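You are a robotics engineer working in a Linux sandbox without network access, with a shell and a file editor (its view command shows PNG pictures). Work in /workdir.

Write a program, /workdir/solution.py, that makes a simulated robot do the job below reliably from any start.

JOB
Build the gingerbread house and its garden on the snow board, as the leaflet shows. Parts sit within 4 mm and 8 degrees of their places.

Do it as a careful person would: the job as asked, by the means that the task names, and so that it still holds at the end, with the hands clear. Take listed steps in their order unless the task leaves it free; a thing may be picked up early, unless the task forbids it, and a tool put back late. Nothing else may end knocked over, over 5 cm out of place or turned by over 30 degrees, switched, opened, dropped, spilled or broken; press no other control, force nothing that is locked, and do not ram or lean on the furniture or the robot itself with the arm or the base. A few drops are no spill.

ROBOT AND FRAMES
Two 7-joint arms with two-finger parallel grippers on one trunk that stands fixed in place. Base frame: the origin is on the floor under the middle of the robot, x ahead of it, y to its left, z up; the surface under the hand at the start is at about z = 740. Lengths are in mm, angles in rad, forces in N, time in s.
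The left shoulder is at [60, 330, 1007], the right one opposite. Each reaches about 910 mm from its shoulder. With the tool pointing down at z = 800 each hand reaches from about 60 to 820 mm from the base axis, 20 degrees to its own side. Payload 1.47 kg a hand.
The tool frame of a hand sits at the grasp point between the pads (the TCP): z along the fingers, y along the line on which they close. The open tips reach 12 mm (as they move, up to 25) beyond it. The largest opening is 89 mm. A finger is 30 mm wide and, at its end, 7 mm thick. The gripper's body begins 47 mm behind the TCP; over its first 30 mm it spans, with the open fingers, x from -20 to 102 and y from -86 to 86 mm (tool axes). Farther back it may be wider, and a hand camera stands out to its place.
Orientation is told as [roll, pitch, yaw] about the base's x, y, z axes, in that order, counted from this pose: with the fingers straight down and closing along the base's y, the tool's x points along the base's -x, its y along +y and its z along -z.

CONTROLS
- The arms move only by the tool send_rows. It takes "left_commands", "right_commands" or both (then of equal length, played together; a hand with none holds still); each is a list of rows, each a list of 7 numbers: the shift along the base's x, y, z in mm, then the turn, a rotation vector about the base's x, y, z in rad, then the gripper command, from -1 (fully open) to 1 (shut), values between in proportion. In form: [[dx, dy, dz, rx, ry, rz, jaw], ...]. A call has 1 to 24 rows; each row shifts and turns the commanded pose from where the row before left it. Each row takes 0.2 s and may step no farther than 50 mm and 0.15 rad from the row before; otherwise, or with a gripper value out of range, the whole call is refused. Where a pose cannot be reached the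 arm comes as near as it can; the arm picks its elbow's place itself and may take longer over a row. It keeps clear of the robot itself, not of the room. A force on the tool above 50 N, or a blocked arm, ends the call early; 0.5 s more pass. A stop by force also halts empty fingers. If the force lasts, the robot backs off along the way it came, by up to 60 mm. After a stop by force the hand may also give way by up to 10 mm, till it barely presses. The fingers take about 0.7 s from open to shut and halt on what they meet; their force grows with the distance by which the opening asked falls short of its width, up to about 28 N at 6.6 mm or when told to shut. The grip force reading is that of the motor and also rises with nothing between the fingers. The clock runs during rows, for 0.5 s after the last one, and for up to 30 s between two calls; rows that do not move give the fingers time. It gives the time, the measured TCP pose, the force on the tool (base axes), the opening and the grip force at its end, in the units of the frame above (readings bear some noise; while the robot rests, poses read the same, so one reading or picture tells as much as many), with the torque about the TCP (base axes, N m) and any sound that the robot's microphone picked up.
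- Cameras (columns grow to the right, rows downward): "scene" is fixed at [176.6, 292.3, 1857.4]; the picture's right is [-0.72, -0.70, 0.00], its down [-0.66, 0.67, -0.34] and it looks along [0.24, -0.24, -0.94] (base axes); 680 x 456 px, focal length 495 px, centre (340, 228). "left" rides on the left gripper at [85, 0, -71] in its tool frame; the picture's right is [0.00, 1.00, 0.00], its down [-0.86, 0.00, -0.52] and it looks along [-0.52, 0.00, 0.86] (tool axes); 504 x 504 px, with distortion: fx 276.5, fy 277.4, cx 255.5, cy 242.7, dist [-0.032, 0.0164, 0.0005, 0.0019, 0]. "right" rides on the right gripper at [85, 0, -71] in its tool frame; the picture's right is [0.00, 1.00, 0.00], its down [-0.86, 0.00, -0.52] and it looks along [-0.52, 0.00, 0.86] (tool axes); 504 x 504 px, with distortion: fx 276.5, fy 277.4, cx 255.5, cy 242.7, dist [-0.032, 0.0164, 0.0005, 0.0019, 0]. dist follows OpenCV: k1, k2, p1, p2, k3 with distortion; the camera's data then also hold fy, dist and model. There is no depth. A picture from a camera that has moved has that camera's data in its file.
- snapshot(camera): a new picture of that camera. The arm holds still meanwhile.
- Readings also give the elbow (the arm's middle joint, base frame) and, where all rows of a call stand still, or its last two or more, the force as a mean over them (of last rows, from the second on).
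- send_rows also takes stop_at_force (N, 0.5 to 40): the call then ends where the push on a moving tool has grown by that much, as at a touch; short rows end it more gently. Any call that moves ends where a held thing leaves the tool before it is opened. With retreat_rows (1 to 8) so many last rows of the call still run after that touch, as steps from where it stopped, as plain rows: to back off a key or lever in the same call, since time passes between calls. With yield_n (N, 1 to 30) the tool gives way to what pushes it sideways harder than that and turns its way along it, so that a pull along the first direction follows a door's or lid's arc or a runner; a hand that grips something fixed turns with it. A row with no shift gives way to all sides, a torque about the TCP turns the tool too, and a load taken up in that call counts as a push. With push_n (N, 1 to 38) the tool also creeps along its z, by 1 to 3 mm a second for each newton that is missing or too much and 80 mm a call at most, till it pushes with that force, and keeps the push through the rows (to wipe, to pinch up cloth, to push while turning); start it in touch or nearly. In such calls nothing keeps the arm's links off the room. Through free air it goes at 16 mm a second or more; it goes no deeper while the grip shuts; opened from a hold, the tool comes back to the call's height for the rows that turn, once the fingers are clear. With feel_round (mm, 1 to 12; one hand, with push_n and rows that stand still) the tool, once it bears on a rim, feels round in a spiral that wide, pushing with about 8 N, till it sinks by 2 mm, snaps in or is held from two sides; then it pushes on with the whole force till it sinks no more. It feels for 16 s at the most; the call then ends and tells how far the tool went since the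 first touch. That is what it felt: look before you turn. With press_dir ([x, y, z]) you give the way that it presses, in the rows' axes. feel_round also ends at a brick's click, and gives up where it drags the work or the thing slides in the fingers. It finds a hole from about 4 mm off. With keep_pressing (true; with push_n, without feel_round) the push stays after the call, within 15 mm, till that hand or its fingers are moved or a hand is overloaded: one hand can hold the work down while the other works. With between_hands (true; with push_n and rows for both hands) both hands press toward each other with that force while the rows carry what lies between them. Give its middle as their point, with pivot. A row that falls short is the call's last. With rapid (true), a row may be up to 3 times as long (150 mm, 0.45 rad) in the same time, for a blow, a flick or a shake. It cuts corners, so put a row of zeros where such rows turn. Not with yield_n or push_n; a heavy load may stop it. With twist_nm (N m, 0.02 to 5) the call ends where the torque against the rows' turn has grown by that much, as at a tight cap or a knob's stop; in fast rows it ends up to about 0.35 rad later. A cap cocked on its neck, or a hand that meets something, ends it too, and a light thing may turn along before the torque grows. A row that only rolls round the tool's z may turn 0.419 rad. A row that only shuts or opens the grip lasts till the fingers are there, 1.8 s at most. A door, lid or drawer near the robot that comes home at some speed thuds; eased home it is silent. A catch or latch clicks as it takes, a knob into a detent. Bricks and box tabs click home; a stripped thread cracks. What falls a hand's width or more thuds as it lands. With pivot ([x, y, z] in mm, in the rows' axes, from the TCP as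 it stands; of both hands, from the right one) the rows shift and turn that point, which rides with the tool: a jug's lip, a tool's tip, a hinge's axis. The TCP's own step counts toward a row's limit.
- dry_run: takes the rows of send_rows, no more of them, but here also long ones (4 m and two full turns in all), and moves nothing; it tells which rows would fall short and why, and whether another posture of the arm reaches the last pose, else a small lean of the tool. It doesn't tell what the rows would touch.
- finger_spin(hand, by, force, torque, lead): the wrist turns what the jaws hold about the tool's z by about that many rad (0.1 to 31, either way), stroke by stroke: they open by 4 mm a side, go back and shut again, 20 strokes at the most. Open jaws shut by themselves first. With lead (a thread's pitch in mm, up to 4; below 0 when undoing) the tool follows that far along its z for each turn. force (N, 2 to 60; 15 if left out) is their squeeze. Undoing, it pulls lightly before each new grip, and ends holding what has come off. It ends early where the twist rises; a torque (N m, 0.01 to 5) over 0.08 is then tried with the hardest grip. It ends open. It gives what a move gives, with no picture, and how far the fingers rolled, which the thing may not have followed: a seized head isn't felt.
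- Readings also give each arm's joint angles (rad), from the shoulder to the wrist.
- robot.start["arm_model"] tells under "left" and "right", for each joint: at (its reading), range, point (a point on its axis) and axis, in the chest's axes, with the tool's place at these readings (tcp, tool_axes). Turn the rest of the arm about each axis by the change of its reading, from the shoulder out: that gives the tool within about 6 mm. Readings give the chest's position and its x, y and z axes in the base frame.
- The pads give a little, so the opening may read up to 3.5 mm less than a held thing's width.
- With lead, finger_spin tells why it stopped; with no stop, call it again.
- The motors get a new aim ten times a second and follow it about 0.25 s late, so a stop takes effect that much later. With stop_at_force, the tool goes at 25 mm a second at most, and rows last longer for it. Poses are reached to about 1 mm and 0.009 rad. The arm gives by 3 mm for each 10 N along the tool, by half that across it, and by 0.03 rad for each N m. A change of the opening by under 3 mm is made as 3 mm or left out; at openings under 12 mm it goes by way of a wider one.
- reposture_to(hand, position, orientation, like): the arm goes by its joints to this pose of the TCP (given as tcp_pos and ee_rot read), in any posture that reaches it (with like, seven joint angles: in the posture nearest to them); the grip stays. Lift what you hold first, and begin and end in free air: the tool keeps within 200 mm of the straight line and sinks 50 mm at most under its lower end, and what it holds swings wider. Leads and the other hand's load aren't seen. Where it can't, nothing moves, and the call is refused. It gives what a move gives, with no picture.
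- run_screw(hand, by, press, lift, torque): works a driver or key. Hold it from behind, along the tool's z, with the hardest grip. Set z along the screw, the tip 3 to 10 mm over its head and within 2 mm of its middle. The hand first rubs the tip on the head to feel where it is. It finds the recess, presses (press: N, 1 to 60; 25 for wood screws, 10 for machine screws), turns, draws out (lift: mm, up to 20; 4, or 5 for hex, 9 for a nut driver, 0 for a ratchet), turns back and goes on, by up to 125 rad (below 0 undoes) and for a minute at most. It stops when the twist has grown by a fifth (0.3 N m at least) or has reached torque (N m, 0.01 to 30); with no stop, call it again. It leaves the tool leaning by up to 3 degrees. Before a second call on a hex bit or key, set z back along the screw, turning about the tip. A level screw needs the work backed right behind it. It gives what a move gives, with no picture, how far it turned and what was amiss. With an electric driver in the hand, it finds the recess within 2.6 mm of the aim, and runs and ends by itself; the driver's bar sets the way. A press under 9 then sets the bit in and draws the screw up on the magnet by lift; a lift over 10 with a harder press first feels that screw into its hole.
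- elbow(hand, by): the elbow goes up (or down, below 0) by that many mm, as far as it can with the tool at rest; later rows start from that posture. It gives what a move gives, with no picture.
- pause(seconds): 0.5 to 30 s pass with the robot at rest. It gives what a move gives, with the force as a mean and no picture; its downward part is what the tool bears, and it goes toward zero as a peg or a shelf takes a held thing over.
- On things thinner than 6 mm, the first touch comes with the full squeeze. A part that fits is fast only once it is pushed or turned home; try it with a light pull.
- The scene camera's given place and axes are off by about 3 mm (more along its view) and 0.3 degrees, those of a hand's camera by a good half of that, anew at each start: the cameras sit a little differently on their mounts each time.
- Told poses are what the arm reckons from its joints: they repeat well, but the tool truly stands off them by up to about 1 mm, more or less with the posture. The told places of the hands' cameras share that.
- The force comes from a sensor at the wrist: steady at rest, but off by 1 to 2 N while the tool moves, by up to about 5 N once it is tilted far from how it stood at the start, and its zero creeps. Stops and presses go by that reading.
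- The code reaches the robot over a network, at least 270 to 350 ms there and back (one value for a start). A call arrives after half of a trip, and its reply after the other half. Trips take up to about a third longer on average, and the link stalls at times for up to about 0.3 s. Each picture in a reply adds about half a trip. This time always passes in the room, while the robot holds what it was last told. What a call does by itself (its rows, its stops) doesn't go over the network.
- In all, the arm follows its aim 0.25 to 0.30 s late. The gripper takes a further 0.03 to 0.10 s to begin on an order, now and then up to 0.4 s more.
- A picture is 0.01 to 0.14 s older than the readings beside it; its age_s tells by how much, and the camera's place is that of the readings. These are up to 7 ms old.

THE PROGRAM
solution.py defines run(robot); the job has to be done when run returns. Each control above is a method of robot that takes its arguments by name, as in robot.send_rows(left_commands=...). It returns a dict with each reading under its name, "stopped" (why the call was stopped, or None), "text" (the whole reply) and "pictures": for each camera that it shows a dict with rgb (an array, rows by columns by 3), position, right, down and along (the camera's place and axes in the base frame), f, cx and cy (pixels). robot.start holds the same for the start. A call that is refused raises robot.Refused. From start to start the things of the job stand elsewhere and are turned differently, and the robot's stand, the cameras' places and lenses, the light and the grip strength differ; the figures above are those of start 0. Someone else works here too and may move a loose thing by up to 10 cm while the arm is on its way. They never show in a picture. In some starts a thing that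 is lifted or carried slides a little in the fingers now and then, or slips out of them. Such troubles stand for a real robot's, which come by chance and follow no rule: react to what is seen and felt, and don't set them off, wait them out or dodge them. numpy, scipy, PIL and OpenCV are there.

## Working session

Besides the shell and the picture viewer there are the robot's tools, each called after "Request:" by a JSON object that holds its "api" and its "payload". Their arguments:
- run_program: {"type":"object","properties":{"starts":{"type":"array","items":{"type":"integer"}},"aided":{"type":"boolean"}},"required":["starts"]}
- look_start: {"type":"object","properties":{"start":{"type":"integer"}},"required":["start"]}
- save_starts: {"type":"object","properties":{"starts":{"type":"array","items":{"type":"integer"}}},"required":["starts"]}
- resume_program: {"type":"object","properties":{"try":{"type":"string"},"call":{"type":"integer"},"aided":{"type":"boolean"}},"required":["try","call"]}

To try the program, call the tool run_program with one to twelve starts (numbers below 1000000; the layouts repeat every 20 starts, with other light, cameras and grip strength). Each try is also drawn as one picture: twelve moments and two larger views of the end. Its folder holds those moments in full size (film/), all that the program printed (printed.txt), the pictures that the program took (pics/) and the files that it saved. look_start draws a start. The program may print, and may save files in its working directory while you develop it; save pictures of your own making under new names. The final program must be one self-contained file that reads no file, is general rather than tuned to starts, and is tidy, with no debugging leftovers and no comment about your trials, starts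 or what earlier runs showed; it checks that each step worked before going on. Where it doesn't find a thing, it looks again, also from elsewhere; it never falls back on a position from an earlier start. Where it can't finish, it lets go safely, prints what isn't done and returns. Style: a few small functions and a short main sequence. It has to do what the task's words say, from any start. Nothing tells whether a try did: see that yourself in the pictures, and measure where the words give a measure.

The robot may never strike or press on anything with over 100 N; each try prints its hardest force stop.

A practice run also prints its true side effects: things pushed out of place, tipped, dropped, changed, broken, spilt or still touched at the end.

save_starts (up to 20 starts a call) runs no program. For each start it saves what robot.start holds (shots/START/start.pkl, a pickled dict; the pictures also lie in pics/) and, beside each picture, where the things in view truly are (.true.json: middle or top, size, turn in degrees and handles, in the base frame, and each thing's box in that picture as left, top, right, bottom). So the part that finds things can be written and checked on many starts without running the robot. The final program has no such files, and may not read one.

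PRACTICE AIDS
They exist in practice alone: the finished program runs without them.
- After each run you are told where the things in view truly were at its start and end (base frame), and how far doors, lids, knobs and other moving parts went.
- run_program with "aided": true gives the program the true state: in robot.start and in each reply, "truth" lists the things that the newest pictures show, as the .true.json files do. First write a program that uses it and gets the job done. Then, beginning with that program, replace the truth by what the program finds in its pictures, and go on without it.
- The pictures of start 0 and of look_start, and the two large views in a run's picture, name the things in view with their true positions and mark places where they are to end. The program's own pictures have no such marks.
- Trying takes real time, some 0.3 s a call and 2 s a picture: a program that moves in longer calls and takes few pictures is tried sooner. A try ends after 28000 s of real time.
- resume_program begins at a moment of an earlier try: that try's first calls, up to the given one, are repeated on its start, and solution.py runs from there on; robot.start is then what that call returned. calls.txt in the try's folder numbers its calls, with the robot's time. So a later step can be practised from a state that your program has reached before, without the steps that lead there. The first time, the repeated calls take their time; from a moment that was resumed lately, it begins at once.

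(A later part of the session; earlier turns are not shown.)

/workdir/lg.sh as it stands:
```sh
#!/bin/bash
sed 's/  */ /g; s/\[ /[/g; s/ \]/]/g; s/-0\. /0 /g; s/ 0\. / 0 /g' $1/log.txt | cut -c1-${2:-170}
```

View /workdir/tmp/c.png

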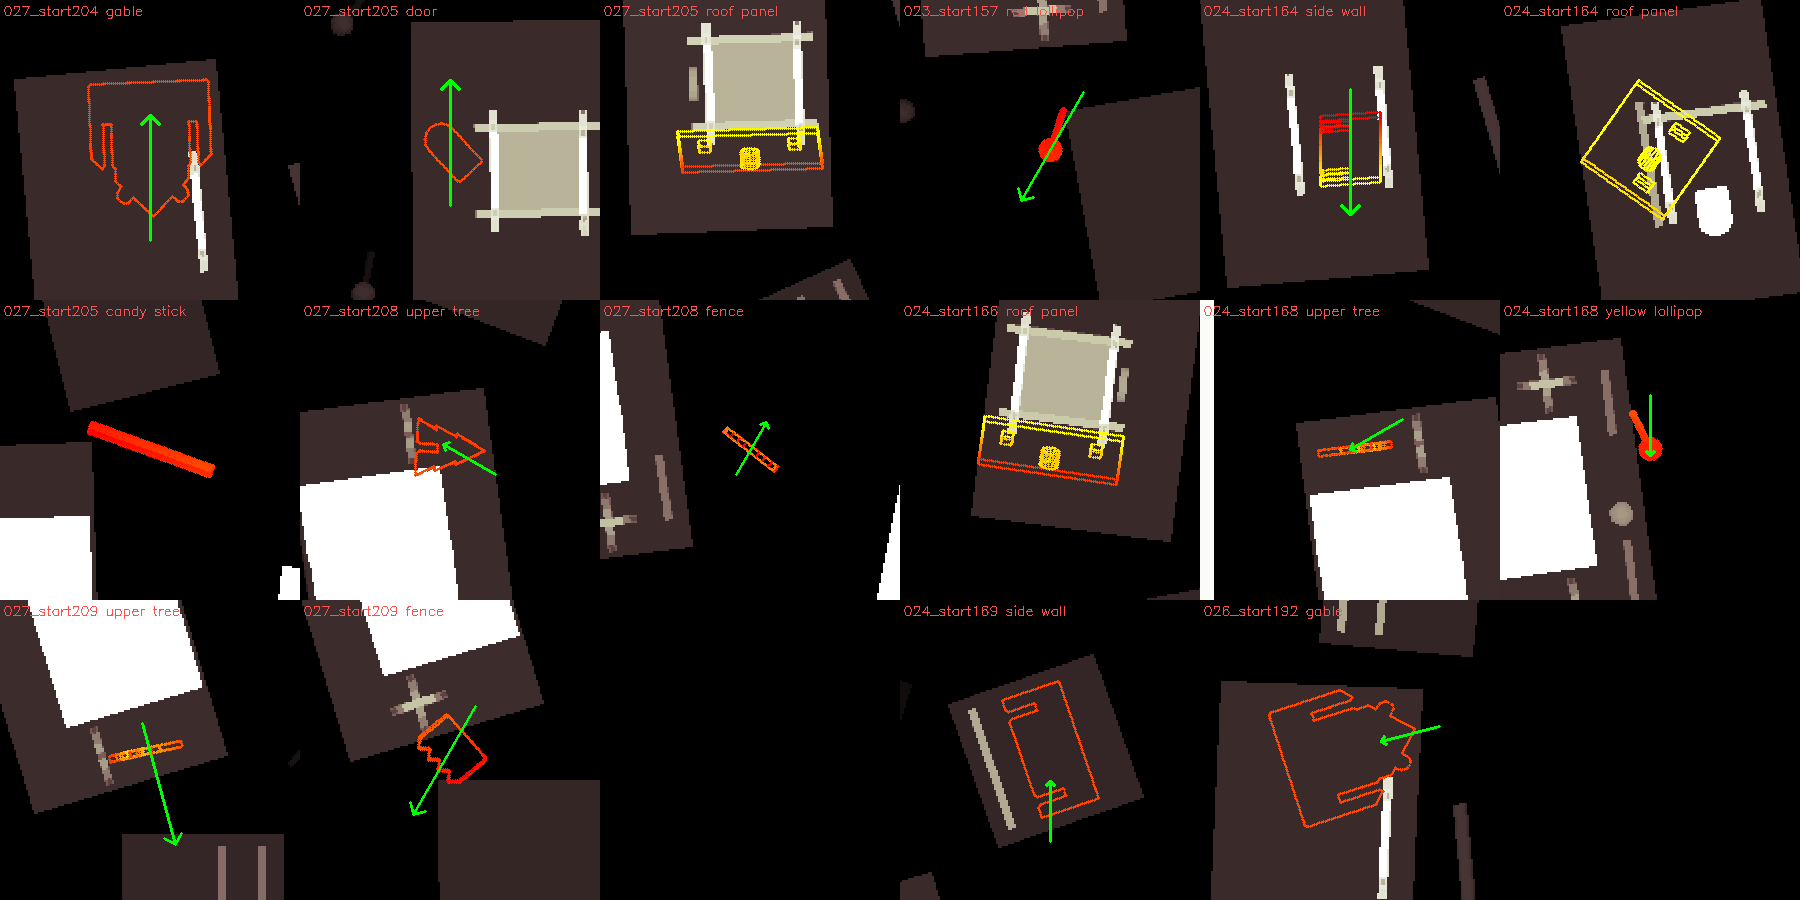

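Request:
{"api": "run_program", "payload": {"starts": [220,221,222,223,224,225,226,227,228,229,230,231], "aided": true}}

```text
start 220: the program ran to its end; ended at 1520 s after 645 calls; force stops 0; side effects: none; picture: runs/028_start220/film.png
truly, at the start (base frame, mm): snow board middle [415.0, 99.0, 750.0], turned -92.0 degrees; gable wall middle [566.0, 405.0, 814.0], turned -92.0 degrees; gable wall middle [604.0, 404.0, 814.0], turned -92.0 degrees; chocolate door panel middle [465.0, -135.0, 777.0], turned -90.0 degrees; lower tree piece middle [424.0, -240.0, 774.0], turned -90.0 degrees; lower tree piece middle [464.0, -240.0, 774.0], turned -90.0 degrees; biscuit fence middle [505.0, -135.0, 769.0], turned -90.0 degrees; biscuit fence middle [545.0, -135.0, 769.0], turned -90.0 degrees; side wall middle [490.0, 407.0, 777.0], turned -92.0 degrees; roof panel middle [347.0, 465.0, 751.0], turned -115.0 degrees; upper tree piece middle [504.0, -240.0, 781.0], turned -90.0 degrees; side wall middle [528.0, 406.0, 777.0], turned -92.0 degrees; roof panel middle [317.0, -147.0, 751.0], turned -86.0 degrees; upper tree piece middle [544.0, -240.0, 781.0], turned -90.0 degrees; red lollipop middle [578.0, -43.0, 748.0], turned -138.0 degrees; yellow lollipop middle [260.0, 78.0, 748.0], turned -23.0 degrees
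truly, at the end (base frame, mm): snow board middle [415.0, 99.0, 750.0], turned -92.0 degrees; gable wall middle [394.0, 99.0, 816.0], turned 88.0 degrees; gable wall middle [493.0, 96.0, 815.0], turned 88.0 degrees; chocolate door panel middle [465.0, -135.0, 777.0], turned -90.0 degrees; lower tree piece middle [424.0, -240.0, 774.0], turned -90.0 degrees; lower tree piece middle [464.0, -240.0, 774.0], turned -90.0 degrees; biscuit fence middle [505.0, -135.0, 769.0], turned -90.0 degrees; biscuit fence middle [545.0, -135.0, 769.0], turned -90.0 degrees; side wall middle [490.0, 407.0, 777.0], turned -92.0 degrees; roof panel middle [347.0, 465.0, 751.0], turned -115.0 degrees; upper tree piece middle [504.0, -240.0, 781.0], turned -90.0 degrees; side wall middle [528.0, 406.0, 777.0], turned -92.0 degrees; roof panel middle [317.0, -147.0, 751.0], turned -86.0 degrees; red lollipop middle [578.0, -43.0, 748.0], turned -138.0 degrees; yellow lollipop middle [260.0, 78.0, 748.0], turned -23.0 degrees; candy stick middle [591.0, 162.0, 758.0], turned 159.0 degrees
 of 24
Trouble with the gable: test drop in row 21 of 24
Trouble with the gable: it does not go in

start 221: the program ran to its end; ended at 778 s after 306 calls; force stops 0; side effects: none; picture: runs/028_start221/film.png
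truly, at the start (base frame, mm): snow board middle [426.0, -66.0, 750.0], turned -84.0 degrees; gable wall middle [579.0, 218.0, 814.0], turned -82.0 degrees; gable wall middle [617.0, 223.0, 814.0], turned -82.0 degrees; chocolate door panel middle [520.0, -290.0, 777.0], turned -90.0 degrees; lower tree piece middle [480.0, -395.0, 774.0], turned -90.0 degrees; lower tree piece middle [520.0, -395.0, 774.0], turned -90.0 degrees; biscuit fence middle [560.0, -290.0, 769.0], turned -90.0 degrees; biscuit fence middle [600.0, -290.0, 769.0], turned -90.0 degrees; side wall middle [504.0, 207.0, 777.0], turned -82.0 degrees; roof panel middle [371.0, 254.0, 751.0], turned 174.0 degrees; upper tree piece middle [560.0, -395.0, 781.0], turned -90.0 degrees; side wall middle [541.0, 212.0, 777.0], turned -82.0 degrees; roof panel middle [374.0, -452.0, 751.0], turned 106.0 degrees; upper tree piece middle [600.0, -395.0, 781.0], turned -90.0 degrees; red lollipop middle [694.0, -195.0, 748.0], turned -12.0 degrees; yellow lollipop middle [692.0, -373.0, 748.0], turned 13.0 degrees
truly, at the end (base frame, mm): snow board middle [426.0, -66.0, 750.0], turned -84.0 degrees; gable wall middle [406.0, -68.0, 816.0], turned -84.0 degrees; gable wall middle [496.0, -59.0, 816.0], turned -84.0 degrees; chocolate door panel middle [520.0, -290.0, 777.0], turned -90.0 degrees; lower tree piece middle [480.0, -395.0, 774.0], turned -90.0 degrees; lower tree piece middle [520.0, -395.0, 774.0], turned -90.0 degrees; biscuit fence middle [560.0, -290.0, 769.0], turned -90.0 degrees; biscuit fence middle [600.0, -290.0, 769.0], turned -90.0 degrees; side wall middle [446.0, -21.0, 790.0], turned 6.0 degrees; roof panel middle [371.0, 254.0, 751.0], turned 174.0 degrees; upper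 tree piece middle [560.0, -395.0, 781.0], turned -90.0 degrees; side wall middle [456.0, -107.0, 790.0], turned 6.0 degrees; roof panel middle [374.0, -452.0, 751.0], turned 106.0 degrees; upper tree piece middle [600.0, -395.0, 781.0], turned -90.0 degrees; red lollipop middle [694.0, -195.0, 748.0], turned -12.0 degrees; yellow lollipop middle [692.0, -373.0, 748.0], turned 13.0 degrees
 with the side wall: test drop in row 3 of 5
Trouble with the side wall: test drop in row 18 of 24

start 222: the program ran to its end; ended at 548 s after 240 calls; force stops 0; side effects: none; picture: runs/028_start222/film.png
truly, at the start (base frame, mm): snow board middle [407.0, 52.0, 750.0], turned -92.0 degrees; gable wall middle [503.0, 313.0, 814.0], turned -105.0 degrees; gable wall middle [540.0, 302.0, 814.0], turned -105.0 degrees; chocolate door panel middle [511.0, -200.0, 777.0], turned -99.0 degrees; lower tree piece middle [456.0, -298.0, 774.0], turned -99.0 degrees; lower tree piece middle [496.0, -304.0, 774.0], turned -99.0 degrees; biscuit fence middle [551.0, -206.0, 769.0], turned -99.0 degrees; biscuit fence middle [591.0, -212.0, 769.0], turned -99.0 degrees; side wall middle [430.0, 333.0, 777.0], turned -105.0 degrees; roof panel middle [284.0, 317.0, 751.0], turned -83.0 degrees; upper tree piece middle [535.0, -310.0, 781.0], turned -99.0 degrees; side wall middle [467.0, 323.0, 777.0], turned -105.0 degrees; roof panel middle [331.0, -214.0, 751.0], turned -101.0 degrees; upper tree piece middle [575.0, -316.0, 781.0], turned -99.0 degrees; red lollipop middle [249.0, 37.0, 748.0], turned -88.0 degrees; yellow lollipop middle [595.0, -28.0, 748.0], turned -70.0 degrees
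truly, at the end (base frame, mm): snow board middle [407.0, 52.0, 750.0], turned -92.0 degrees; gable wall middle [387.0, 52.0, 815.0], turned 88.0 degrees; gable wall middle [477.0, 49.0, 815.0], turned 88.0 degrees; chocolate door panel middle [400.0, 48.0, 776.0], turned 17.0 degrees; lower tree piece middle [456.0, -298.0, 774.0], turned -99.0 degrees; lower tree piece middle [496.0, -304.0, 774.0], turned -99.0 degrees; biscuit fence middle [551.0, -206.0, 769.0], turned -99.0 degrees; biscuit fence middle [591.0, -212.0, 769.0], turned -99.0 degrees; side wall middle [434.0, 94.0, 790.0], turned 178.0 degrees; roof panel middle [284.0, 317.0, 751.0], turned -83.0 degrees; upper tree piece middle [535.0, -310.0, 781.0], turned -99.0 degrees; side wall middle [431.0, 8.0, 790.0], turned 178.0 degrees; roof panel middle [331.0, -214.0, 751.0], turned -101.0 degrees; upper tree piece middle [575.0, -316.0, 781.0], turned -99.0 degrees; red lollipop middle [249.0, 37.0, 748.0], turned -88.0 degrees; yellow lollipop middle [595.0, -28.0, 748.0], turned -70.0 degrees
stick, lower tree, lower tree, upper tree, upper tree, fence, fence, red lollipop, yellow lollipop

start 223: the program ran to its end; ended at 1862 s after 768 calls; force stops 0; side effects: none; picture: runs/028_start223/film.png
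truly, at the start (base frame, mm): snow board middle [506.0, -10.0, 750.0], turned -83.0 degrees; gable wall middle [659.0, 292.0, 814.0], turned -127.0 degrees; gable wall middle [690.0, 269.0, 814.0], turned -127.0 degrees; chocolate door panel middle [570.0, -240.0, 777.0], turned -90.0 degrees; lower tree piece middle [530.0, -345.0, 774.0], turned -90.0 degrees; lower tree piece middle [570.0, -345.0, 774.0], turned -90.0 degrees; biscuit fence middle [610.0, -240.0, 769.0], turned -90.0 degrees; biscuit fence middle [650.0, -240.0, 769.0], turned -90.0 degrees; side wall middle [599.0, 338.0, 777.0], turned -127.0 degrees; roof panel middle [434.0, 263.0, 751.0], turned -85.0 degrees; upper tree piece middle [610.0, -345.0, 781.0], turned -90.0 degrees; side wall middle [629.0, 315.0, 777.0], turned -127.0 degrees; roof panel middle [437.0, -293.0, 751.0], turned 83.0 degrees; upper tree piece middle [650.0, -345.0, 781.0], turned -90.0 degrees; red lollipop middle [334.0, -165.0, 748.0], turned -97.0 degrees; yellow lollipop middle [728.0, -259.0, 748.0], turned -22.0 degrees
truly, at the end (base frame, mm): snow board middle [506.0, -10.0, 750.0], turned -83.0 degrees; gable wall middle [486.0, -13.0, 815.0], turned 97.0 degrees; gable wall middle [575.0, -1.0, 816.0], turned 97.0 degrees; chocolate door panel middle [473.0, -15.0, 778.0], turned 98.0 degrees; lower tree piece middle [530.0, -345.0, 774.0], turned -90.0 degrees; lower tree piece middle [570.0, -345.0, 774.0], turned -90.0 degrees; biscuit fence middle [610.0, -240.0, 769.0], turned -90.0 degrees; biscuit fence middle [650.0, -240.0, 769.0], turned -90.0 degrees; side wall middle [526.0, 36.0, 791.0], turned -173.0 degrees; roof panel middle [527.0, 36.0, 856.0], turned -173.0 degrees; upper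 tree piece middle [610.0, -345.0, 781.0], turned -90.0 degrees; side wall middle [536.0, -49.0, 791.0], turned -173.0 degrees; roof panel middle [557.0, -145.0, 772.0], turned 16.0 degrees; upper tree piece middle [650.0, -345.0, 781.0], turned -90.0 degrees; red lollipop middle [334.0, -165.0, 748.0], turned -97.0 degrees; yellow lollipop middle [728.0, -259.0, 748.0], turned -22.0 degrees
stick, lower tree, lower tree, upper tree, upper tree, fence, fence, red lollipop, yellow lollipop

start 224: the program ran to its end; ended at 1975 s after 938 calls; force stops 0; side effects: none; picture: runs/028_start224/film.png
truly, at the start (base frame, mm): snow board middle [467.0, 92.0, 750.0], turned -84.0 degrees; gable wall middle [600.0, 401.0, 814.0], turned -107.0 degrees; gable wall middle [636.0, 390.0, 814.0], turned -107.0 degrees; chocolate door panel middle [569.0, -147.0, 777.0], turned -90.0 degrees; lower tree piece middle [529.0, -252.0, 774.0], turned -90.0 degrees; lower tree piece middle [569.0, -252.0, 774.0], turned -90.0 degrees; biscuit fence middle [609.0, -147.0, 769.0], turned -90.0 degrees; biscuit fence middle [649.0, -147.0, 769.0], turned -90.0 degrees; side wall middle [527.0, 423.0, 777.0], turned -107.0 degrees; roof panel middle [389.0, 431.0, 751.0], turned -118.0 degrees; upper tree piece middle [609.0, -252.0, 781.0], turned -90.0 degrees; side wall middle [564.0, 412.0, 777.0], turned -107.0 degrees; roof panel middle [387.0, -257.0, 751.0], turned -4.0 degrees; upper tree piece middle [649.0, -252.0, 781.0], turned -90.0 degrees; red lollipop middle [299.0, 137.0, 748.0], turned 3.0 degrees; yellow lollipop middle [312.0, -18.0, 748.0], turned -9.0 degrees
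truly, at the end (base frame, mm): snow board middle [467.0, 92.0, 750.0], turned -84.0 degrees; gable wall middle [448.0, 90.0, 815.0], turned 96.0 degrees; gable wall middle [537.0, 99.0, 815.0], turned 96.0 degrees; chocolate door panel middle [434.0, 88.0, 778.0], turned -84.0 degrees; lower tree piece middle [529.0, -252.0, 774.0], turned -90.0 degrees; lower tree piece middle [569.0, -252.0, 774.0], turned -90.0 degrees; biscuit fence middle [609.0, -147.0, 769.0], turned -90.0 degrees; biscuit fence middle [649.0, -147.0, 769.0], turned -90.0 degrees; side wall middle [489.0, 138.0, 790.0], turned -174.0 degrees; roof panel middle [480.0, 253.0, 754.0], turned -166.0 degrees; upper tree piece middle [609.0, -252.0, 781.0], turned -90.0 degrees; side wall middle [497.0, 53.0, 790.0], turned -174.0 degrees; roof panel middle [493.0, -50.0, 778.0], turned 3.0 degrees; upper tree piece middle [649.0, -252.0, 781.0], turned -90.0 degrees; red lollipop middle [299.0, 137.0, 748.0], turned 3.0 degrees; yellow lollipop middle [312.0, -18.0, 748.0], turned -9.0 degrees
stick, lower tree, lower tree, upper tree, upper tree, fence, fence, red lollipop, yellow lollipop

start 225: the program ran to its end; ended at 807 s after 380 calls; force stops 0; side effects: none; picture: runs/028_start225/film.png
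truly, at the start (base frame, mm): snow board middle [483.0, 38.0, 750.0], turned -90.0 degrees; gable wall middle [620.0, 319.0, 814.0], turned -76.0 degrees; gable wall middle [657.0, 328.0, 814.0], turned -76.0 degrees; chocolate door panel middle [523.0, -221.0, 777.0], turned -66.0 degrees; lower tree piece middle [530.0, -333.0, 774.0], turned -66.0 degrees; lower tree piece middle [566.0, -316.0, 774.0], turned -66.0 degrees; biscuit fence middle [559.0, -204.0, 769.0], turned -66.0 degrees; biscuit fence middle [596.0, -187.0, 769.0], turned -66.0 degrees; side wall middle [546.0, 300.0, 777.0], turned -76.0 degrees; roof panel middle [334.0, 447.0, 751.0], turned -80.0 degrees; upper tree piece middle [603.0, -300.0, 781.0], turned -66.0 degrees; side wall middle [583.0, 309.0, 777.0], turned -76.0 degrees; roof panel middle [356.0, -323.0, 751.0], turned -10.0 degrees; upper tree piece middle [639.0, -283.0, 781.0], turned -66.0 degrees; red lollipop middle [337.0, -69.0, 748.0], turned -14.0 degrees; yellow lollipop middle [323.0, 197.0, 748.0], turned -41.0 degrees
truly, at the end (base frame, mm): snow board middle [483.0, 38.0, 750.0], turned -90.0 degrees; gable wall middle [464.0, 38.0, 816.0], turned -90.0 degrees; gable wall middle [554.0, 39.0, 815.0], turned -90.0 degrees; chocolate door panel middle [450.0, 38.0, 778.0], turned 90.0 degrees; lower tree piece middle [530.0, -333.0, 774.0], turned -66.0 degrees; lower tree piece middle [566.0, -316.0, 774.0], turned -66.0 degrees; biscuit fence middle [559.0, -204.0, 769.0], turned -66.0 degrees; biscuit fence middle [596.0, -187.0, 769.0], turned -66.0 degrees; side wall middle [510.0, 81.0, 791.0], turned 0.0 degrees; roof panel middle [508.0, 82.0, 856.0], turned -180.0 degrees; upper tree piece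 middle [603.0, -300.0, 781.0], turned -66.0 degrees; side wall middle [509.0, -4.0, 791.0], turned 0.0 degrees; roof panel middle [509.0, -5.0, 856.0], turned 0.0 degrees; upper tree piece middle [639.0, -283.0, 781.0], turned -66.0 degrees; red lollipop middle [337.0, -69.0, 748.0], turned -14.0 degrees; yellow lollipop middle [323.0, 197.0, 748.0], turned -41.0 degrees
 the roof panel: test drop in row 20 of 24
Trouble with the candy stick: test drop in row 19 of 23

start 226: the program ran to its end; ended at 1318 s after 496 calls; force stops 0; side effects: none; picture: runs/028_start226/film.png
truly, at the start (base frame, mm): snow board middle [510.0, -63.0, 750.0], turned 82.0 degrees; gable wall middle [628.0, 214.0, 814.0], turned -85.0 degrees; gable wall middle [666.0, 217.0, 814.0], turned -85.0 degrees; chocolate door panel middle [565.0, -326.0, 777.0], turned -80.0 degrees; lower tree piece middle [544.0, -437.0, 774.0], turned -80.0 degrees; lower tree piece middle [583.0, -430.0, 774.0], turned -80.0 degrees; biscuit fence middle [604.0, -319.0, 769.0], turned -80.0 degrees; biscuit fence middle [643.0, -312.0, 769.0], turned -80.0 degrees; side wall middle [552.0, 208.0, 777.0], turned -85.0 degrees; roof panel middle [430.0, 187.0, 751.0], turned -166.0 degrees; upper tree piece middle [623.0, -423.0, 781.0], turned -80.0 degrees; side wall middle [590.0, 211.0, 777.0], turned -85.0 degrees; roof panel middle [406.0, -315.0, 751.0], turned -89.0 degrees; upper tree piece middle [662.0, -415.0, 781.0], turned -80.0 degrees; red lollipop middle [399.0, -455.0, 748.0], turned 44.0 degrees; yellow lollipop middle [646.0, -491.0, 755.0], turned -5.0 degrees
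truly, at the end (base frame, mm): snow board middle [509.0, -63.0, 750.0], turned 82.0 degrees; gable wall middle [628.0, 214.0, 814.0], turned -85.0 degrees; gable wall middle [666.0, 217.0, 814.0], turned -85.0 degrees; chocolate door panel middle [565.0, -329.0, 777.0], turned -79.0 degrees; lower tree piece middle [514.0, -178.0, 775.0], turned 82.0 degrees; lower tree piece middle [544.0, 47.0, 775.0], turned 82.0 degrees; biscuit fence middle [605.0, -322.0, 769.0], turned -79.0 degrees; biscuit fence middle [644.0, -314.0, 769.0], turned -79.0 degrees; side wall middle [552.0, 208.0, 777.0], turned -85.0 degrees; roof panel middle [430.0, 187.0, 751.0], turned -166.0 degrees; upper tree piece middle [514.0, -179.0, 795.0], turned -7.0 degrees; side wall middle [590.0, 211.0, 777.0], turned -85.0 degrees; roof panel middle [406.0, -315.0, 751.0], turned -89.0 degrees; upper tree piece middle [545.0, 48.0, 795.0], turned -8.0 degrees; red lollipop middle [399.0, -455.0, 748.0], turned 44.0 degrees; yellow lollipop middle [649.0, -491.0, 755.0], turned -5.0 degrees
 with the upper tree: test drop in row 3 of 4
Trouble with the upper tree: test drop in row 1 of 4

start 227: the program ran to its end; ended at 1102 s after 434 calls; force stops 1, the hardest at 50 N; side effects: none; picture: runs/028_start227/film.png
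truly, at the start (base frame, mm): snow board middle [431.0, 6.0, 750.0], turned -89.0 degrees; gable wall middle [562.0, 299.0, 814.0], turned -75.0 degrees; gable wall middle [599.0, 308.0, 814.0], turned -75.0 degrees; chocolate door panel middle [430.0, -228.0, 777.0], turned -90.0 degrees; lower tree piece middle [390.0, -332.0, 774.0], turned -90.0 degrees; lower tree piece middle [430.0, -333.0, 774.0], turned -90.0 degrees; biscuit fence middle [470.0, -228.0, 769.0], turned -90.0 degrees; biscuit fence middle [510.0, -228.0, 769.0], turned -90.0 degrees; side wall middle [489.0, 280.0, 777.0], turned -75.0 degrees; roof panel middle [344.0, 319.0, 751.0], turned -150.0 degrees; upper tree piece middle [470.0, -333.0, 781.0], turned -90.0 degrees; side wall middle [525.0, 289.0, 777.0], turned -75.0 degrees; roof panel middle [299.0, -252.0, 751.0], turned -93.0 degrees; upper tree piece middle [510.0, -333.0, 781.0], turned -90.0 degrees; red lollipop middle [280.0, -128.0, 748.0], turned -137.0 degrees; yellow lollipop middle [573.0, -463.0, 748.0], turned 105.0 degrees
truly, at the end (base frame, mm): snow board middle [431.0, 6.0, 750.0], turned -89.0 degrees; gable wall middle [562.0, 299.0, 814.0], turned -75.0 degrees; gable wall middle [599.0, 308.0, 814.0], turned -75.0 degrees; chocolate door panel middle [430.0, -228.0, 777.0], turned -90.0 degrees; lower tree piece middle [409.0, 119.0, 775.0], turned 91.0 degrees; lower tree piece middle [414.0, -107.0, 775.0], turned 92.0 degrees; biscuit fence middle [350.0, 89.0, 770.0], turned 91.0 degrees; biscuit fence middle [353.0, -82.0, 770.0], turned 91.0 degrees; side wall middle [489.0, 280.0, 777.0], turned -75.0 degrees; roof panel middle [344.0, 319.0, 751.0], turned -150.0 degrees; upper tree piece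 middle [409.0, 118.0, 795.0], turned -178.0 degrees; side wall middle [525.0, 289.0, 777.0], turned -75.0 degrees; roof panel middle [299.0, -252.0, 751.0], turned -93.0 degrees; upper tree piece middle [414.0, -107.0, 795.0], turned -176.0 degrees; red lollipop middle [280.0, -128.0, 748.0], turned -137.0 degrees; yellow lollipop middle [573.0, -463.0, 748.0], turned 105.0 degrees
rouble with the fence: test drop in row 23 of 24
Trouble with the fence: test drop in row 12 of 23

start 228: the program ran to its end; ended at 939 s after 366 calls; force stops 0; side effects: none; picture: runs/028_start228/film.png
truly, at the start (base frame, mm): snow board middle [449.0, 100.0, 750.0], turned 98.0 degrees; gable wall middle [562.0, 395.0, 814.0], turned -111.0 degrees; gable wall middle [598.0, 381.0, 814.0], turned -111.0 degrees; chocolate door panel middle [560.0, -162.0, 777.0], turned -82.0 degrees; lower tree piece middle [536.0, -271.0, 774.0], turned -82.0 degrees; lower tree piece middle [575.0, -266.0, 774.0], turned -82.0 degrees; biscuit fence middle [600.0, -156.0, 769.0], turned -82.0 degrees; biscuit fence middle [639.0, -150.0, 769.0], turned -82.0 degrees; side wall middle [491.0, 422.0, 777.0], turned -111.0 degrees; roof panel middle [347.0, 479.0, 751.0], turned 120.0 degrees; upper tree piece middle [615.0, -260.0, 781.0], turned -82.0 degrees; side wall middle [527.0, 408.0, 777.0], turned -111.0 degrees; roof panel middle [407.0, -177.0, 751.0], turned -98.0 degrees; upper tree piece middle [655.0, -254.0, 781.0], turned -82.0 degrees; red lollipop middle [357.0, -312.0, 748.0], turned 12.0 degrees; yellow lollipop middle [279.0, -153.0, 748.0], turned 9.0 degrees
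truly, at the end (base frame, mm): snow board middle [449.0, 100.0, 750.0], turned 98.0 degrees; gable wall middle [562.0, 395.0, 814.0], turned -111.0 degrees; gable wall middle [598.0, 381.0, 814.0], turned -111.0 degrees; chocolate door panel middle [560.0, -162.0, 777.0], turned -82.0 degrees; lower tree piece middle [536.0, -271.0, 774.0], turned -82.0 degrees; lower tree piece middle [575.0, -266.0, 774.0], turned -82.0 degrees; biscuit fence middle [539.0, 27.0, 776.0], turned -83.0 degrees; biscuit fence middle [517.0, 195.0, 770.0], turned -82.0 degrees; side wall middle [491.0, 422.0, 777.0], turned -111.0 degrees; roof panel middle [347.0, 479.0, 751.0], turned 120.0 degrees; upper tree piece middle [615.0, -260.0, 781.0], turned -82.0 degrees; side wall middle [527.0, 408.0, 777.0], turned -111.0 degrees; roof panel middle [407.0, -177.0, 751.0], turned -98.0 degrees; upper tree piece middle [655.0, -254.0, 781.0], turned -82.0 degrees; red lollipop middle [530.0, 83.0, 775.0], turned -72.0 degrees; yellow lollipop middle [523.0, 136.0, 776.0], turned -22.0 degrees
red lollipop: test drop in row 23 of 24
Trouble with the yellow lollipop: test drop in row 1 of 24

start 229: the program ran to its end; ended at 450 s after 201 calls; force stops 0; side effects: none; picture: runs/028_start229/film.png
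truly, at the start (base frame, mm): snow board middle [525.0, -2.0, 750.0], turned -73.0 degrees; gable wall middle [710.0, 296.0, 814.0], turned -71.0 degrees; gable wall middle [745.0, 308.0, 814.0], turned -71.0 degrees; chocolate door panel middle [620.0, -240.0, 777.0], turned -90.0 degrees; lower tree piece middle [580.0, -345.0, 774.0], turned -90.0 degrees; lower tree piece middle [620.0, -345.0, 774.0], turned -90.0 degrees; biscuit fence middle [660.0, -240.0, 769.0], turned -90.0 degrees; biscuit fence middle [700.0, -240.0, 769.0], turned -90.0 degrees; side wall middle [638.0, 271.0, 777.0], turned -71.0 degrees; roof panel middle [477.0, 329.0, 751.0], turned 162.0 degrees; upper tree piece middle [660.0, -345.0, 781.0], turned -90.0 degrees; side wall middle [674.0, 283.0, 777.0], turned -71.0 degrees; roof panel middle [454.0, -305.0, 751.0], turned 142.0 degrees; upper tree piece middle [700.0, -345.0, 781.0], turned -90.0 degrees; red lollipop middle [635.0, -452.0, 748.0], turned 67.0 degrees; yellow lollipop middle [746.0, -105.0, 748.0], turned 134.0 degrees
truly, at the end (base frame, mm): snow board middle [525.0, -3.0, 750.0], turned -73.0 degrees; gable wall middle [710.0, 296.0, 814.0], turned -71.0 degrees; gable wall middle [745.0, 308.0, 814.0], turned -71.0 degrees; chocolate door panel middle [620.0, -240.0, 777.0], turned -90.0 degrees; lower tree piece middle [473.0, 99.0, 775.0], turned 107.0 degrees; lower tree piece middle [539.0, -117.0, 775.0], turned 107.0 degrees; biscuit fence middle [660.0, -240.0, 769.0], turned -90.0 degrees; biscuit fence middle [700.0, -240.0, 769.0], turned -90.0 degrees; side wall middle [638.0, 271.0, 777.0], turned -71.0 degrees; roof panel middle [477.0, 329.0, 751.0], turned 162.0 degrees; upper tree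 piece middle [474.0, 99.0, 795.0], turned 17.0 degrees; side wall middle [674.0, 283.0, 777.0], turned -71.0 degrees; roof panel middle [454.0, -305.0, 751.0], turned 142.0 degrees; upper tree piece middle [538.0, -116.0, 795.0], turned 18.0 degrees; red lollipop middle [635.0, -452.0, 748.0], turned 67.0 degrees; yellow lollipop middle [746.0, -105.0, 748.0], turned 134.0 degrees
 with the upper tree: test drop in row 1 of 8
Trouble with the upper tree: test drop in row 4 of 5

start 230: the program ran to its end; ended at 1927 s after 698 calls; force stops 0; side effects: none; picture: runs/028_start230/film.png
truly, at the start (base frame, mm): snow board middle [453.0, 2.0, 750.0], turned -84.0 degrees; gable wall middle [613.0, 273.0, 814.0], turned -84.0 degrees; gable wall middle [650.0, 277.0, 814.0], turned -84.0 degrees; chocolate door panel middle [561.0, -280.0, 777.0], turned -104.0 degrees; lower tree piece middle [498.0, -372.0, 774.0], turned -104.0 degrees; lower tree piece middle [537.0, -382.0, 774.0], turned -104.0 degrees; biscuit fence middle [600.0, -289.0, 769.0], turned -104.0 degrees; biscuit fence middle [639.0, -298.0, 769.0], turned -104.0 degrees; side wall middle [537.0, 265.0, 777.0], turned -84.0 degrees; roof panel middle [420.0, 392.0, 751.0], turned 7.0 degrees; upper tree piece middle [576.0, -391.0, 781.0], turned -104.0 degrees; side wall middle [575.0, 269.0, 777.0], turned -84.0 degrees; roof panel middle [362.0, -346.0, 751.0], turned -105.0 degrees; upper tree piece middle [614.0, -401.0, 781.0], turned -104.0 degrees; red lollipop middle [287.0, -192.0, 748.0], turned -63.0 degrees; yellow lollipop middle [292.0, 46.0, 748.0], turned 171.0 degrees
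truly, at the end (base frame, mm): snow board middle [453.0, 2.0, 750.0], turned -84.0 degrees; gable wall middle [613.0, 273.0, 814.0], turned -84.0 degrees; gable wall middle [650.0, 277.0, 814.0], turned -84.0 degrees; chocolate door panel middle [572.0, -277.0, 777.0], turned -105.0 degrees; lower tree piece middle [506.0, -368.0, 774.0], turned -105.0 degrees; lower tree piece middle [544.0, -379.0, 774.0], turned -105.0 degrees; biscuit fence middle [364.0, 79.0, 770.0], turned -84.0 degrees; biscuit fence middle [130.0, -179.0, 49.0], turned 100.0 degrees; side wall middle [537.0, 265.0, 777.0], turned -84.0 degrees; roof panel middle [420.0, 392.0, 751.0], turned 7.0 degrees; upper tree piece middle [583.0, -389.0, 781.0], turned -105.0 degrees; side wall middle [575.0, 269.0, 777.0], turned -84.0 degrees; roof panel middle [362.0, -346.0, 751.0], turned -105.0 degrees; upper tree piece middle [621.0, -400.0, 781.0], turned -105.0 degrees; red lollipop middle [287.0, -192.0, 748.0], turned -63.0 degrees; yellow lollipop middle [292.0, 46.0, 748.0], turned 171.0 degrees
ce: no grip reaches both its place and its goal
Not built in: fence, red lollipop, yellow lollipop

start 231: the program ran to its end; ended at 1325 s after 539 calls; force stops 0; side effects: none; picture: runs/028_start231/film.png
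truly, at the start (base frame, mm): snow board middle [377.0, 68.0, 750.0], turned 179.0 degrees; gable wall middle [615.0, 310.0, 814.0], turned -102.0 degrees; gable wall middle [653.0, 302.0, 814.0], turned -102.0 degrees; chocolate door panel middle [456.0, -204.0, 777.0], turned -90.0 degrees; lower tree piece middle [416.0, -309.0, 774.0], turned -90.0 degrees; lower tree piece middle [456.0, -309.0, 774.0], turned -90.0 degrees; biscuit fence middle [496.0, -204.0, 769.0], turned -90.0 degrees; biscuit fence middle [536.0, -205.0, 769.0], turned -90.0 degrees; side wall middle [541.0, 326.0, 777.0], turned -102.0 degrees; roof panel middle [406.0, 300.0, 751.0], turned 77.0 degrees; upper tree piece middle [496.0, -309.0, 781.0], turned -90.0 degrees; side wall middle [578.0, 318.0, 777.0], turned -102.0 degrees; roof panel middle [322.0, -140.0, 751.0], turned -89.0 degrees; upper tree piece middle [536.0, -310.0, 781.0], turned -90.0 degrees; red lollipop middle [512.0, -89.0, 748.0], turned -41.0 degrees; yellow lollipop middle [630.0, -232.0, 748.0], turned -33.0 degrees
truly, at the end (base frame, mm): snow board middle [377.0, 67.0, 750.0], turned 179.0 degrees; gable wall middle [377.0, 88.0, 816.0], turned 179.0 degrees; gable wall middle [376.0, -3.0, 816.0], turned 179.0 degrees; chocolate door panel middle [456.0, -204.0, 777.0], turned -90.0 degrees; lower tree piece middle [416.0, -309.0, 774.0], turned -90.0 degrees; lower tree piece middle [456.0, -309.0, 774.0], turned -90.0 degrees; biscuit fence middle [496.0, -204.0, 769.0], turned -90.0 degrees; biscuit fence middle [536.0, -205.0, 769.0], turned -90.0 degrees; side wall middle [419.0, 42.0, 791.0], turned -91.0 degrees; roof panel middle [405.0, 299.0, 751.0], turned 76.0 degrees; upper tree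 piece middle [496.0, -309.0, 781.0], turned -90.0 degrees; side wall middle [334.0, 44.0, 791.0], turned 89.0 degrees; roof panel middle [322.0, -140.0, 751.0], turned -89.0 degrees; upper tree piece middle [536.0, -310.0, 781.0], turned -90.0 degrees; red lollipop middle [512.0, -89.0, 748.0], turned -41.0 degrees; yellow lollipop middle [630.0, -232.0, 748.0], turned -33.0 degrees
e with the side wall: test drop in row 11 of 24
Trouble with the side wall: it is not in its place
```

```bash
cd /workdir; for s in 220 222 223 224; do d=runs/028_start$s; echo "#### $d"; ./lg.sh $d 150 | grep -E "FAIL|found|NO GRIP|shove|plan|STOP|GIVE" | grep -v "FAIL transfer\|FAIL test\|FAIL no grip" | sed -n '10,60p' | awk -v s=$s '(s==220)||/door|roof|shove|STOP|candy|GRIP/' | tail -32; done
```

```text
#### runs/028_start220
[22.6 c14 p2] plan gable: left cost 0.27 grip 0 goal [0. 68. -12. 0 0. 180.]
[88.4 c29 p3] STOP send_rows test drop in row 18 of 24
[116.1 c45 p6] found gable None [549.5 274.2 764. 90.3 -0.2 -3.3] 0.71 true: [-0.6 1.4 0.1] yaw 0 tilt 90/90
[116.1 c45 p6] shove 0.92 left [598.2 298.2 776.7 180. 0 -30.] [568.2 246.2 776.7 180. 0 -30.]
[158.8 c51 p6] shoved [568.5 244.6 777. 179.9 0 -30.2] [-0.4 0.2 -0.1]
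[193.2 c70 p9] found gable None [547.7 239.3 762.6 90.2 -0.2 -26.3] 0.79 true: [-0.8 0.6 0.4] yaw 0 tilt 89/90
[193.2 c70 p9] plan gable: left cost 2.90 grip 18 goal [0. 68. -12. 0 0. 0.]
[396.7 c163 p17] plan gable: left cost 0.11 grip 0 goal [0. -22. -12. 0 0. 180.]
[429.5 c177 p18] STOP send_rows test drop in row 23 of 24
[462.9 c194 p21] found gable None [443.6 242.1 760.8 90.1 -0.1 2.4] 0.82 true: [-1.5 2.3 -0.1] yaw -0 tilt 90/90
[462.9 c194 p21] NO GRIP None
[462.9 c194 p21] shove 3.75 left [531. 223.7 786.8 180. 0 -60.] [479.1 193.7 786.8 180. 0 -60.]
[515.5 c201 p21] shoved [479.1 194.1 786.8 179.8 -0.2 -59.9] [0.2 0.5 0.1]
[554.0 c220 p24] found gable None [399.6 227.6 760.9 89.9 0 10.5] 0.87 true: [0 2. 0.4] yaw -1 tilt 90/90
[554.0 c220 p24] plan gable: right cost 7.03 grip 28 goal [627.6 -372.4 743. 90. 0 -45.]
[628.1 c240 p25] STOP send_rows test drop in row 21 of 24
[659.1 c258 p28] found gable None [606.1 -383.2 740.8 90.2 0.1 -42.1] 0.91 true: [1.3 2.5 -0.] yaw 0 tilt 90/90
[659.1 c258 p28] plan gable: right cost 3.44 grip 18 goal [0. -22. -12. 0 0. 180.]
[746.0 c296 p32] plan gable: left cost 0.18 grip 9 goal [0. -22. -12. 0 0. 0.]
[828.4 c332 p36] plan gable: left cost 0.20 grip 9 goal [0. -22. -12. 0 0. 0.]
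[1337.0 c555 p53] FAIL it does not go in true: [-14.7 -9.6 -25.8] yaw 0 tilt 0/11
[1378.5 c575 p56] found gable None [396.1 109.3 752.9 0.1 -6.3 88.1] 0.35 true: [0.2 1. 1.2] yaw -0 tilt 6/6
[1378.5 c575 p56] plan gable: right cost 0.35 grip 9 goal [0. -22. -12. 0 0. 180.]
[1459.9 c610 p60] plan gable: right cost 0.39 grip 9 goal [0. -22. -12. 0 0. 180.]
#### runs/028_start222
[330.7 c140 p18] plan door: left cost 1.15 grip 3 goal [0. -35. -12. 0 0. 0.]
[368.1 c156 p19] STOP send_rows test drop in row 13 of 24
[388.9 c171 p22] found door None [332.1 -258.9 752.1 72.8 41.2 160.9] 0.09 true: [11.7 -52.4 280.6] yaw 36 tilt 90/77
[425.9 c186 p24] found door None [1116.8 -301.8 748.1 13.2 58.3 131.4] 0.32 true: [363.5 444.6 524.2] yaw 66 tilt 90/59
[467.4 c205 p27] found door None [982.2 -47.3 767.3 119.9 64.5 125.9] 0.10 true: [172.8 123.6 -580.5] yaw 71 tilt 90/102
[498.4 c218 p29] found door None [1117.9 -304. 747.9 10.5 59.2 128.4] 0.33 true: [345.9 454.3 530.4] yaw 69 tilt 90/60
[535.3 c236 p32] found door None [1082.8 -410.2 779.6 147.4 32.7 99.3] 0.13 true: [474.8 -344. -606.6] yaw -82 tilt 90/135
[535.3 c236 p32] GIVE UP door
#### runs/028_start223
[787.0 c346 p43] found roof panel None [522.1 21.4 864.2 -17.2 -5.7 19.6] 0.03 true: [8.7 14.3 -16.1] yaw -13 tilt 45/18
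[825.0 c364 p46] found roof panel None [526.6 36.3 866.5 -8.9 11.3 4.5] 0.03 true: [2.4 1.3 -21.2] yaw 3 tilt 45/14
[863.9 c378 p48] found roof panel None [538.5 34.6 848.5 38.5 28.7 -150.2] 0.05 true: [4.5 1.4 1.9] yaw -23 tilt 45/47
[893.6 c392 p50] found roof panel None [517.4 69.2 886.5 -15.2 17.3 -178.] 0.01 true: [1. 40.6 -32.8] yaw 5 tilt 45/23
[922.8 c406 p52] found roof panel None [592.8 -154.2 770.9 -10.9 -17.1 -72.8] 0.04 true: [-18.1 -32.2 -10.3] yaw 89 tilt 161/20
[962.9 c425 p55] found roof panel None [556.7 -145.5 771.9 20.3 0.2 -163.9] 0.03 true: [-0.4 -0.3 -10.8] yaw -0 tilt 161/20
[962.9 c425 p55] GIVE UP roof panel
[962.9 c425 p55] plan candy stick: left cost 0.39 grip 4 goal [0. 23. 131. 10. 0 -90.]
[1005.5 c441 p56] STOP send_rows stopped in row 5 (left hand): the held thing left the tool; the commanded pose is now the measured one
[1009.8 c443 p56] STOP send_rows test drop in row 1 of 15
[1042.5 c460 p59] found candy stick None [702. 75. 755.6 0 0 120.] 0.53 true: -
[1042.5 c460 p59] shove 2.68 left [690.7 32.7 779.1 180. 0 75.] [706.2 90.7 779.1 180. 0 75.]
[1082.1 c466 p59] shoved [705.1 91. 778.6 -179.9 0 75.] [-0.8 -0.4 -0.3]
[1111.8 c483 p62] found candy stick None [724.3 102.1 757.2 0 0 123.] 0.41 true: -
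[1111.8 c483 p62] plan candy stick: left cost 0.95 grip 0 goal [0. 23. 131. 0 0. -90.]
[1218.1 c534 p69] found candy stick None [528.1 -28.8 873.5 0 3.1 8.] 0.42 true: -
[1218.1 c534 p69] plan candy stick: right cost 1.20 grip 9 goal [0. 23. 131. -20. 0 90.]
[1269.1 c559 p73] found candy stick None [536.5 -26.9 868.9 0 0. -172.9] 0.49 true: -
[1269.1 c559 p73] NO GRIP None
[1269.1 c559 p73] shove 8.53 right [625.8 -26.9 895.5 180. 0 -0.] [565.8 -26.9 895.5 180. 0 -0.]
[1317.5 c565 p73] shoved [566.7 -26.1 895.2 180. 0.3 -0.1] [-0.5 -0.3 -0.1]
[1348.9 c583 p76] found candy stick None [509.8 -41.5 872.2 0.1 67.4 109.6] 0.22 true: -
[1348.9 c583 p76] NO GRIP None
[1405.9 c600 p79] found candy stick None [498.1 -39.3 871.3 -0.1 64.7 56.8] 0.14 true: -
[1441.4 c614 p81] found candy stick None [964.3 -570.9 779.1 0 -31.8 147.7] 0.30 true: -
[1479.0 c632 p84] found candy stick None [991.5 -584.4 765.1 0 -17.6 147.5] 0.23 true: -
[1479.0 c632 p84] NO GRIP None
[1479.0 c632 p84] shove inf
[1531.7 c647 p87] found candy stick None [922.4 -588.5 780.1 0 32.9 -34.5] 0.18 true: -
[1531.7 c647 p87] NO GRIP None
[1582.5 c663 p90] found candy stick None [988.7 -582.4 762.4 0 -15. 149.9] 0.18 true: -
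[1582.5 c663 p90] NO GRIP None
#### runs/028_start224
[815.8 c371 p50] found roof panel None [480.4 256.5 755.5 -7.7 1.2 12.6] 0.05 true: [-0.7 -1. -13.7] yaw 0 tilt 172/8
[856.3 c386 p52] found roof panel None [491.9 -61.2 785.1 126.3 -0.4 -177.4] 0.09 true: [-1.7 0.4 1.4] yaw 0 tilt 126/126
[887.4 c400 p54] found roof panel None [478. 254. 757.3 -8. 1.9 12.5] 0.07 true: [2.3 1.1 -15.1] yaw 1 tilt 172/8
[918.2 c414 p56] found roof panel None [475.6 252.1 762.6 -7. 1.5 13.] 0.05 true: [5.2 3. -20.1] yaw -0 tilt 172/7
[956.5 c431 p59] found roof panel None [496.5 -50.1 759.6 0 0 75.9] 0.05 true: [-1.8 3.2 7.4] yaw -73 tilt 126/0
[992.9 c445 p61] found roof panel None [491.7 -60.9 785. 126.3 -0.1 -177.3] 0.10 true: [-1.8 0.2 1.1] yaw 0 tilt 126/126
[1024.2 c459 p63] found roof panel None [478.5 254.5 757.9 -8.4 2.1 12.5] 0.07 true: [1.8 0.9 -15.8] yaw 0 tilt 172/9
[1054.1 c473 p65] found roof panel None [473.9 250.9 765.7 -7.2 1.7 13.] 0.05 true: [7.2 4.2 -23.] yaw -0 tilt 172/7
[1091.7 c490 p68] found roof panel None [497.7 -46.7 758.7 -9.6 -7.8 113.4] 0.04 true: [0.5 2.7 9.1] yaw 70 tilt 126/12
[1091.7 c490 p68] GIVE UP roof panel
[1091.7 c490 p68] plan candy stick: left cost 0.12 grip 0 goal [0. 23. 131. 10. 0 -90.]
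[1132.0 c506 p69] STOP send_rows test drop in row 11 of 22
[1152.2 c521 p72] found candy stick None [625.8 139. 745.7 0 0 -131.6] 0.51 true: -
[1152.2 c521 p72] plan candy stick: left cost 1.78 grip 11 goal [380. 440. 746. 0 0. 135.]
[1212.7 c538 p73] STOP send_rows test drop in row 16 of 24
[1249.3 c556 p76] found candy stick None [593.4 211.1 744.2 0 0 122.6] 0.51 true: -
[1249.3 c556 p76] plan candy stick: left cost 0.13 grip 1 goal [0. 23. 131. -10. 0 90.]
[1343.2 c606 p83] found candy stick None [490. 113.3 870.4 0 0.1 5.3] 0.44 true: -
[1343.2 c606 p83] plan candy stick: left cost 0.11 grip 1 goal [0. 23. 131. -10. 0 90.]
[1428.6 c653 p90] found candy stick None [490.9 113.7 871.5 0 0 -174.7] 0.37 true: -
[1428.6 c653 p90] plan candy stick: left cost 0.20 grip 1 goal [0. 23. 131. -10. 0 90.]
[1525.5 c703 p97] found candy stick None [491.7 114.1 871.1 0 -0.1 -174.6] 0.47 true: -
[1525.5 c703 p97] plan candy stick: left cost 0.20 grip 1 goal [0. 23. 131. -10. 0 90.]
[1619.2 c750 p104] found candy stick None [489.9 113.9 870.7 0 0.1 -174.8] 0.35 true: -
[1619.2 c750 p104] plan candy stick: left cost 0.20 grip 1 goal [0. 23. 131. -10. 0 90.]
[1710.7 c799 p111] found candy stick None [491. 113.4 870.3 0 0.1 -174.6] 0.43 true: -
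[1710.7 c799 p111] plan candy stick: left cost 0.19 grip 1 goal [0. 23. 131. -10. 0 90.]
[1812.2 c851 p118] found candy stick None [489.8 112. 873.4 0 3.3 -176.4] 0.39 true: -
[1812.2 c851 p118] plan candy stick: left cost 0.20 grip 1 goal [0. 23. 131. -10. 0 90.]
[1909.2 c900 p125] found candy stick None [495. 75.3 874.3 0 3.3 3.6] 0.43 true: -
[1909.2 c900 p125] plan candy stick: left cost 0.11 grip 1 goal [0. 23. 131. -10. 0 90.]
[1968.9 c931 p129] GIVE UP candy stick
```

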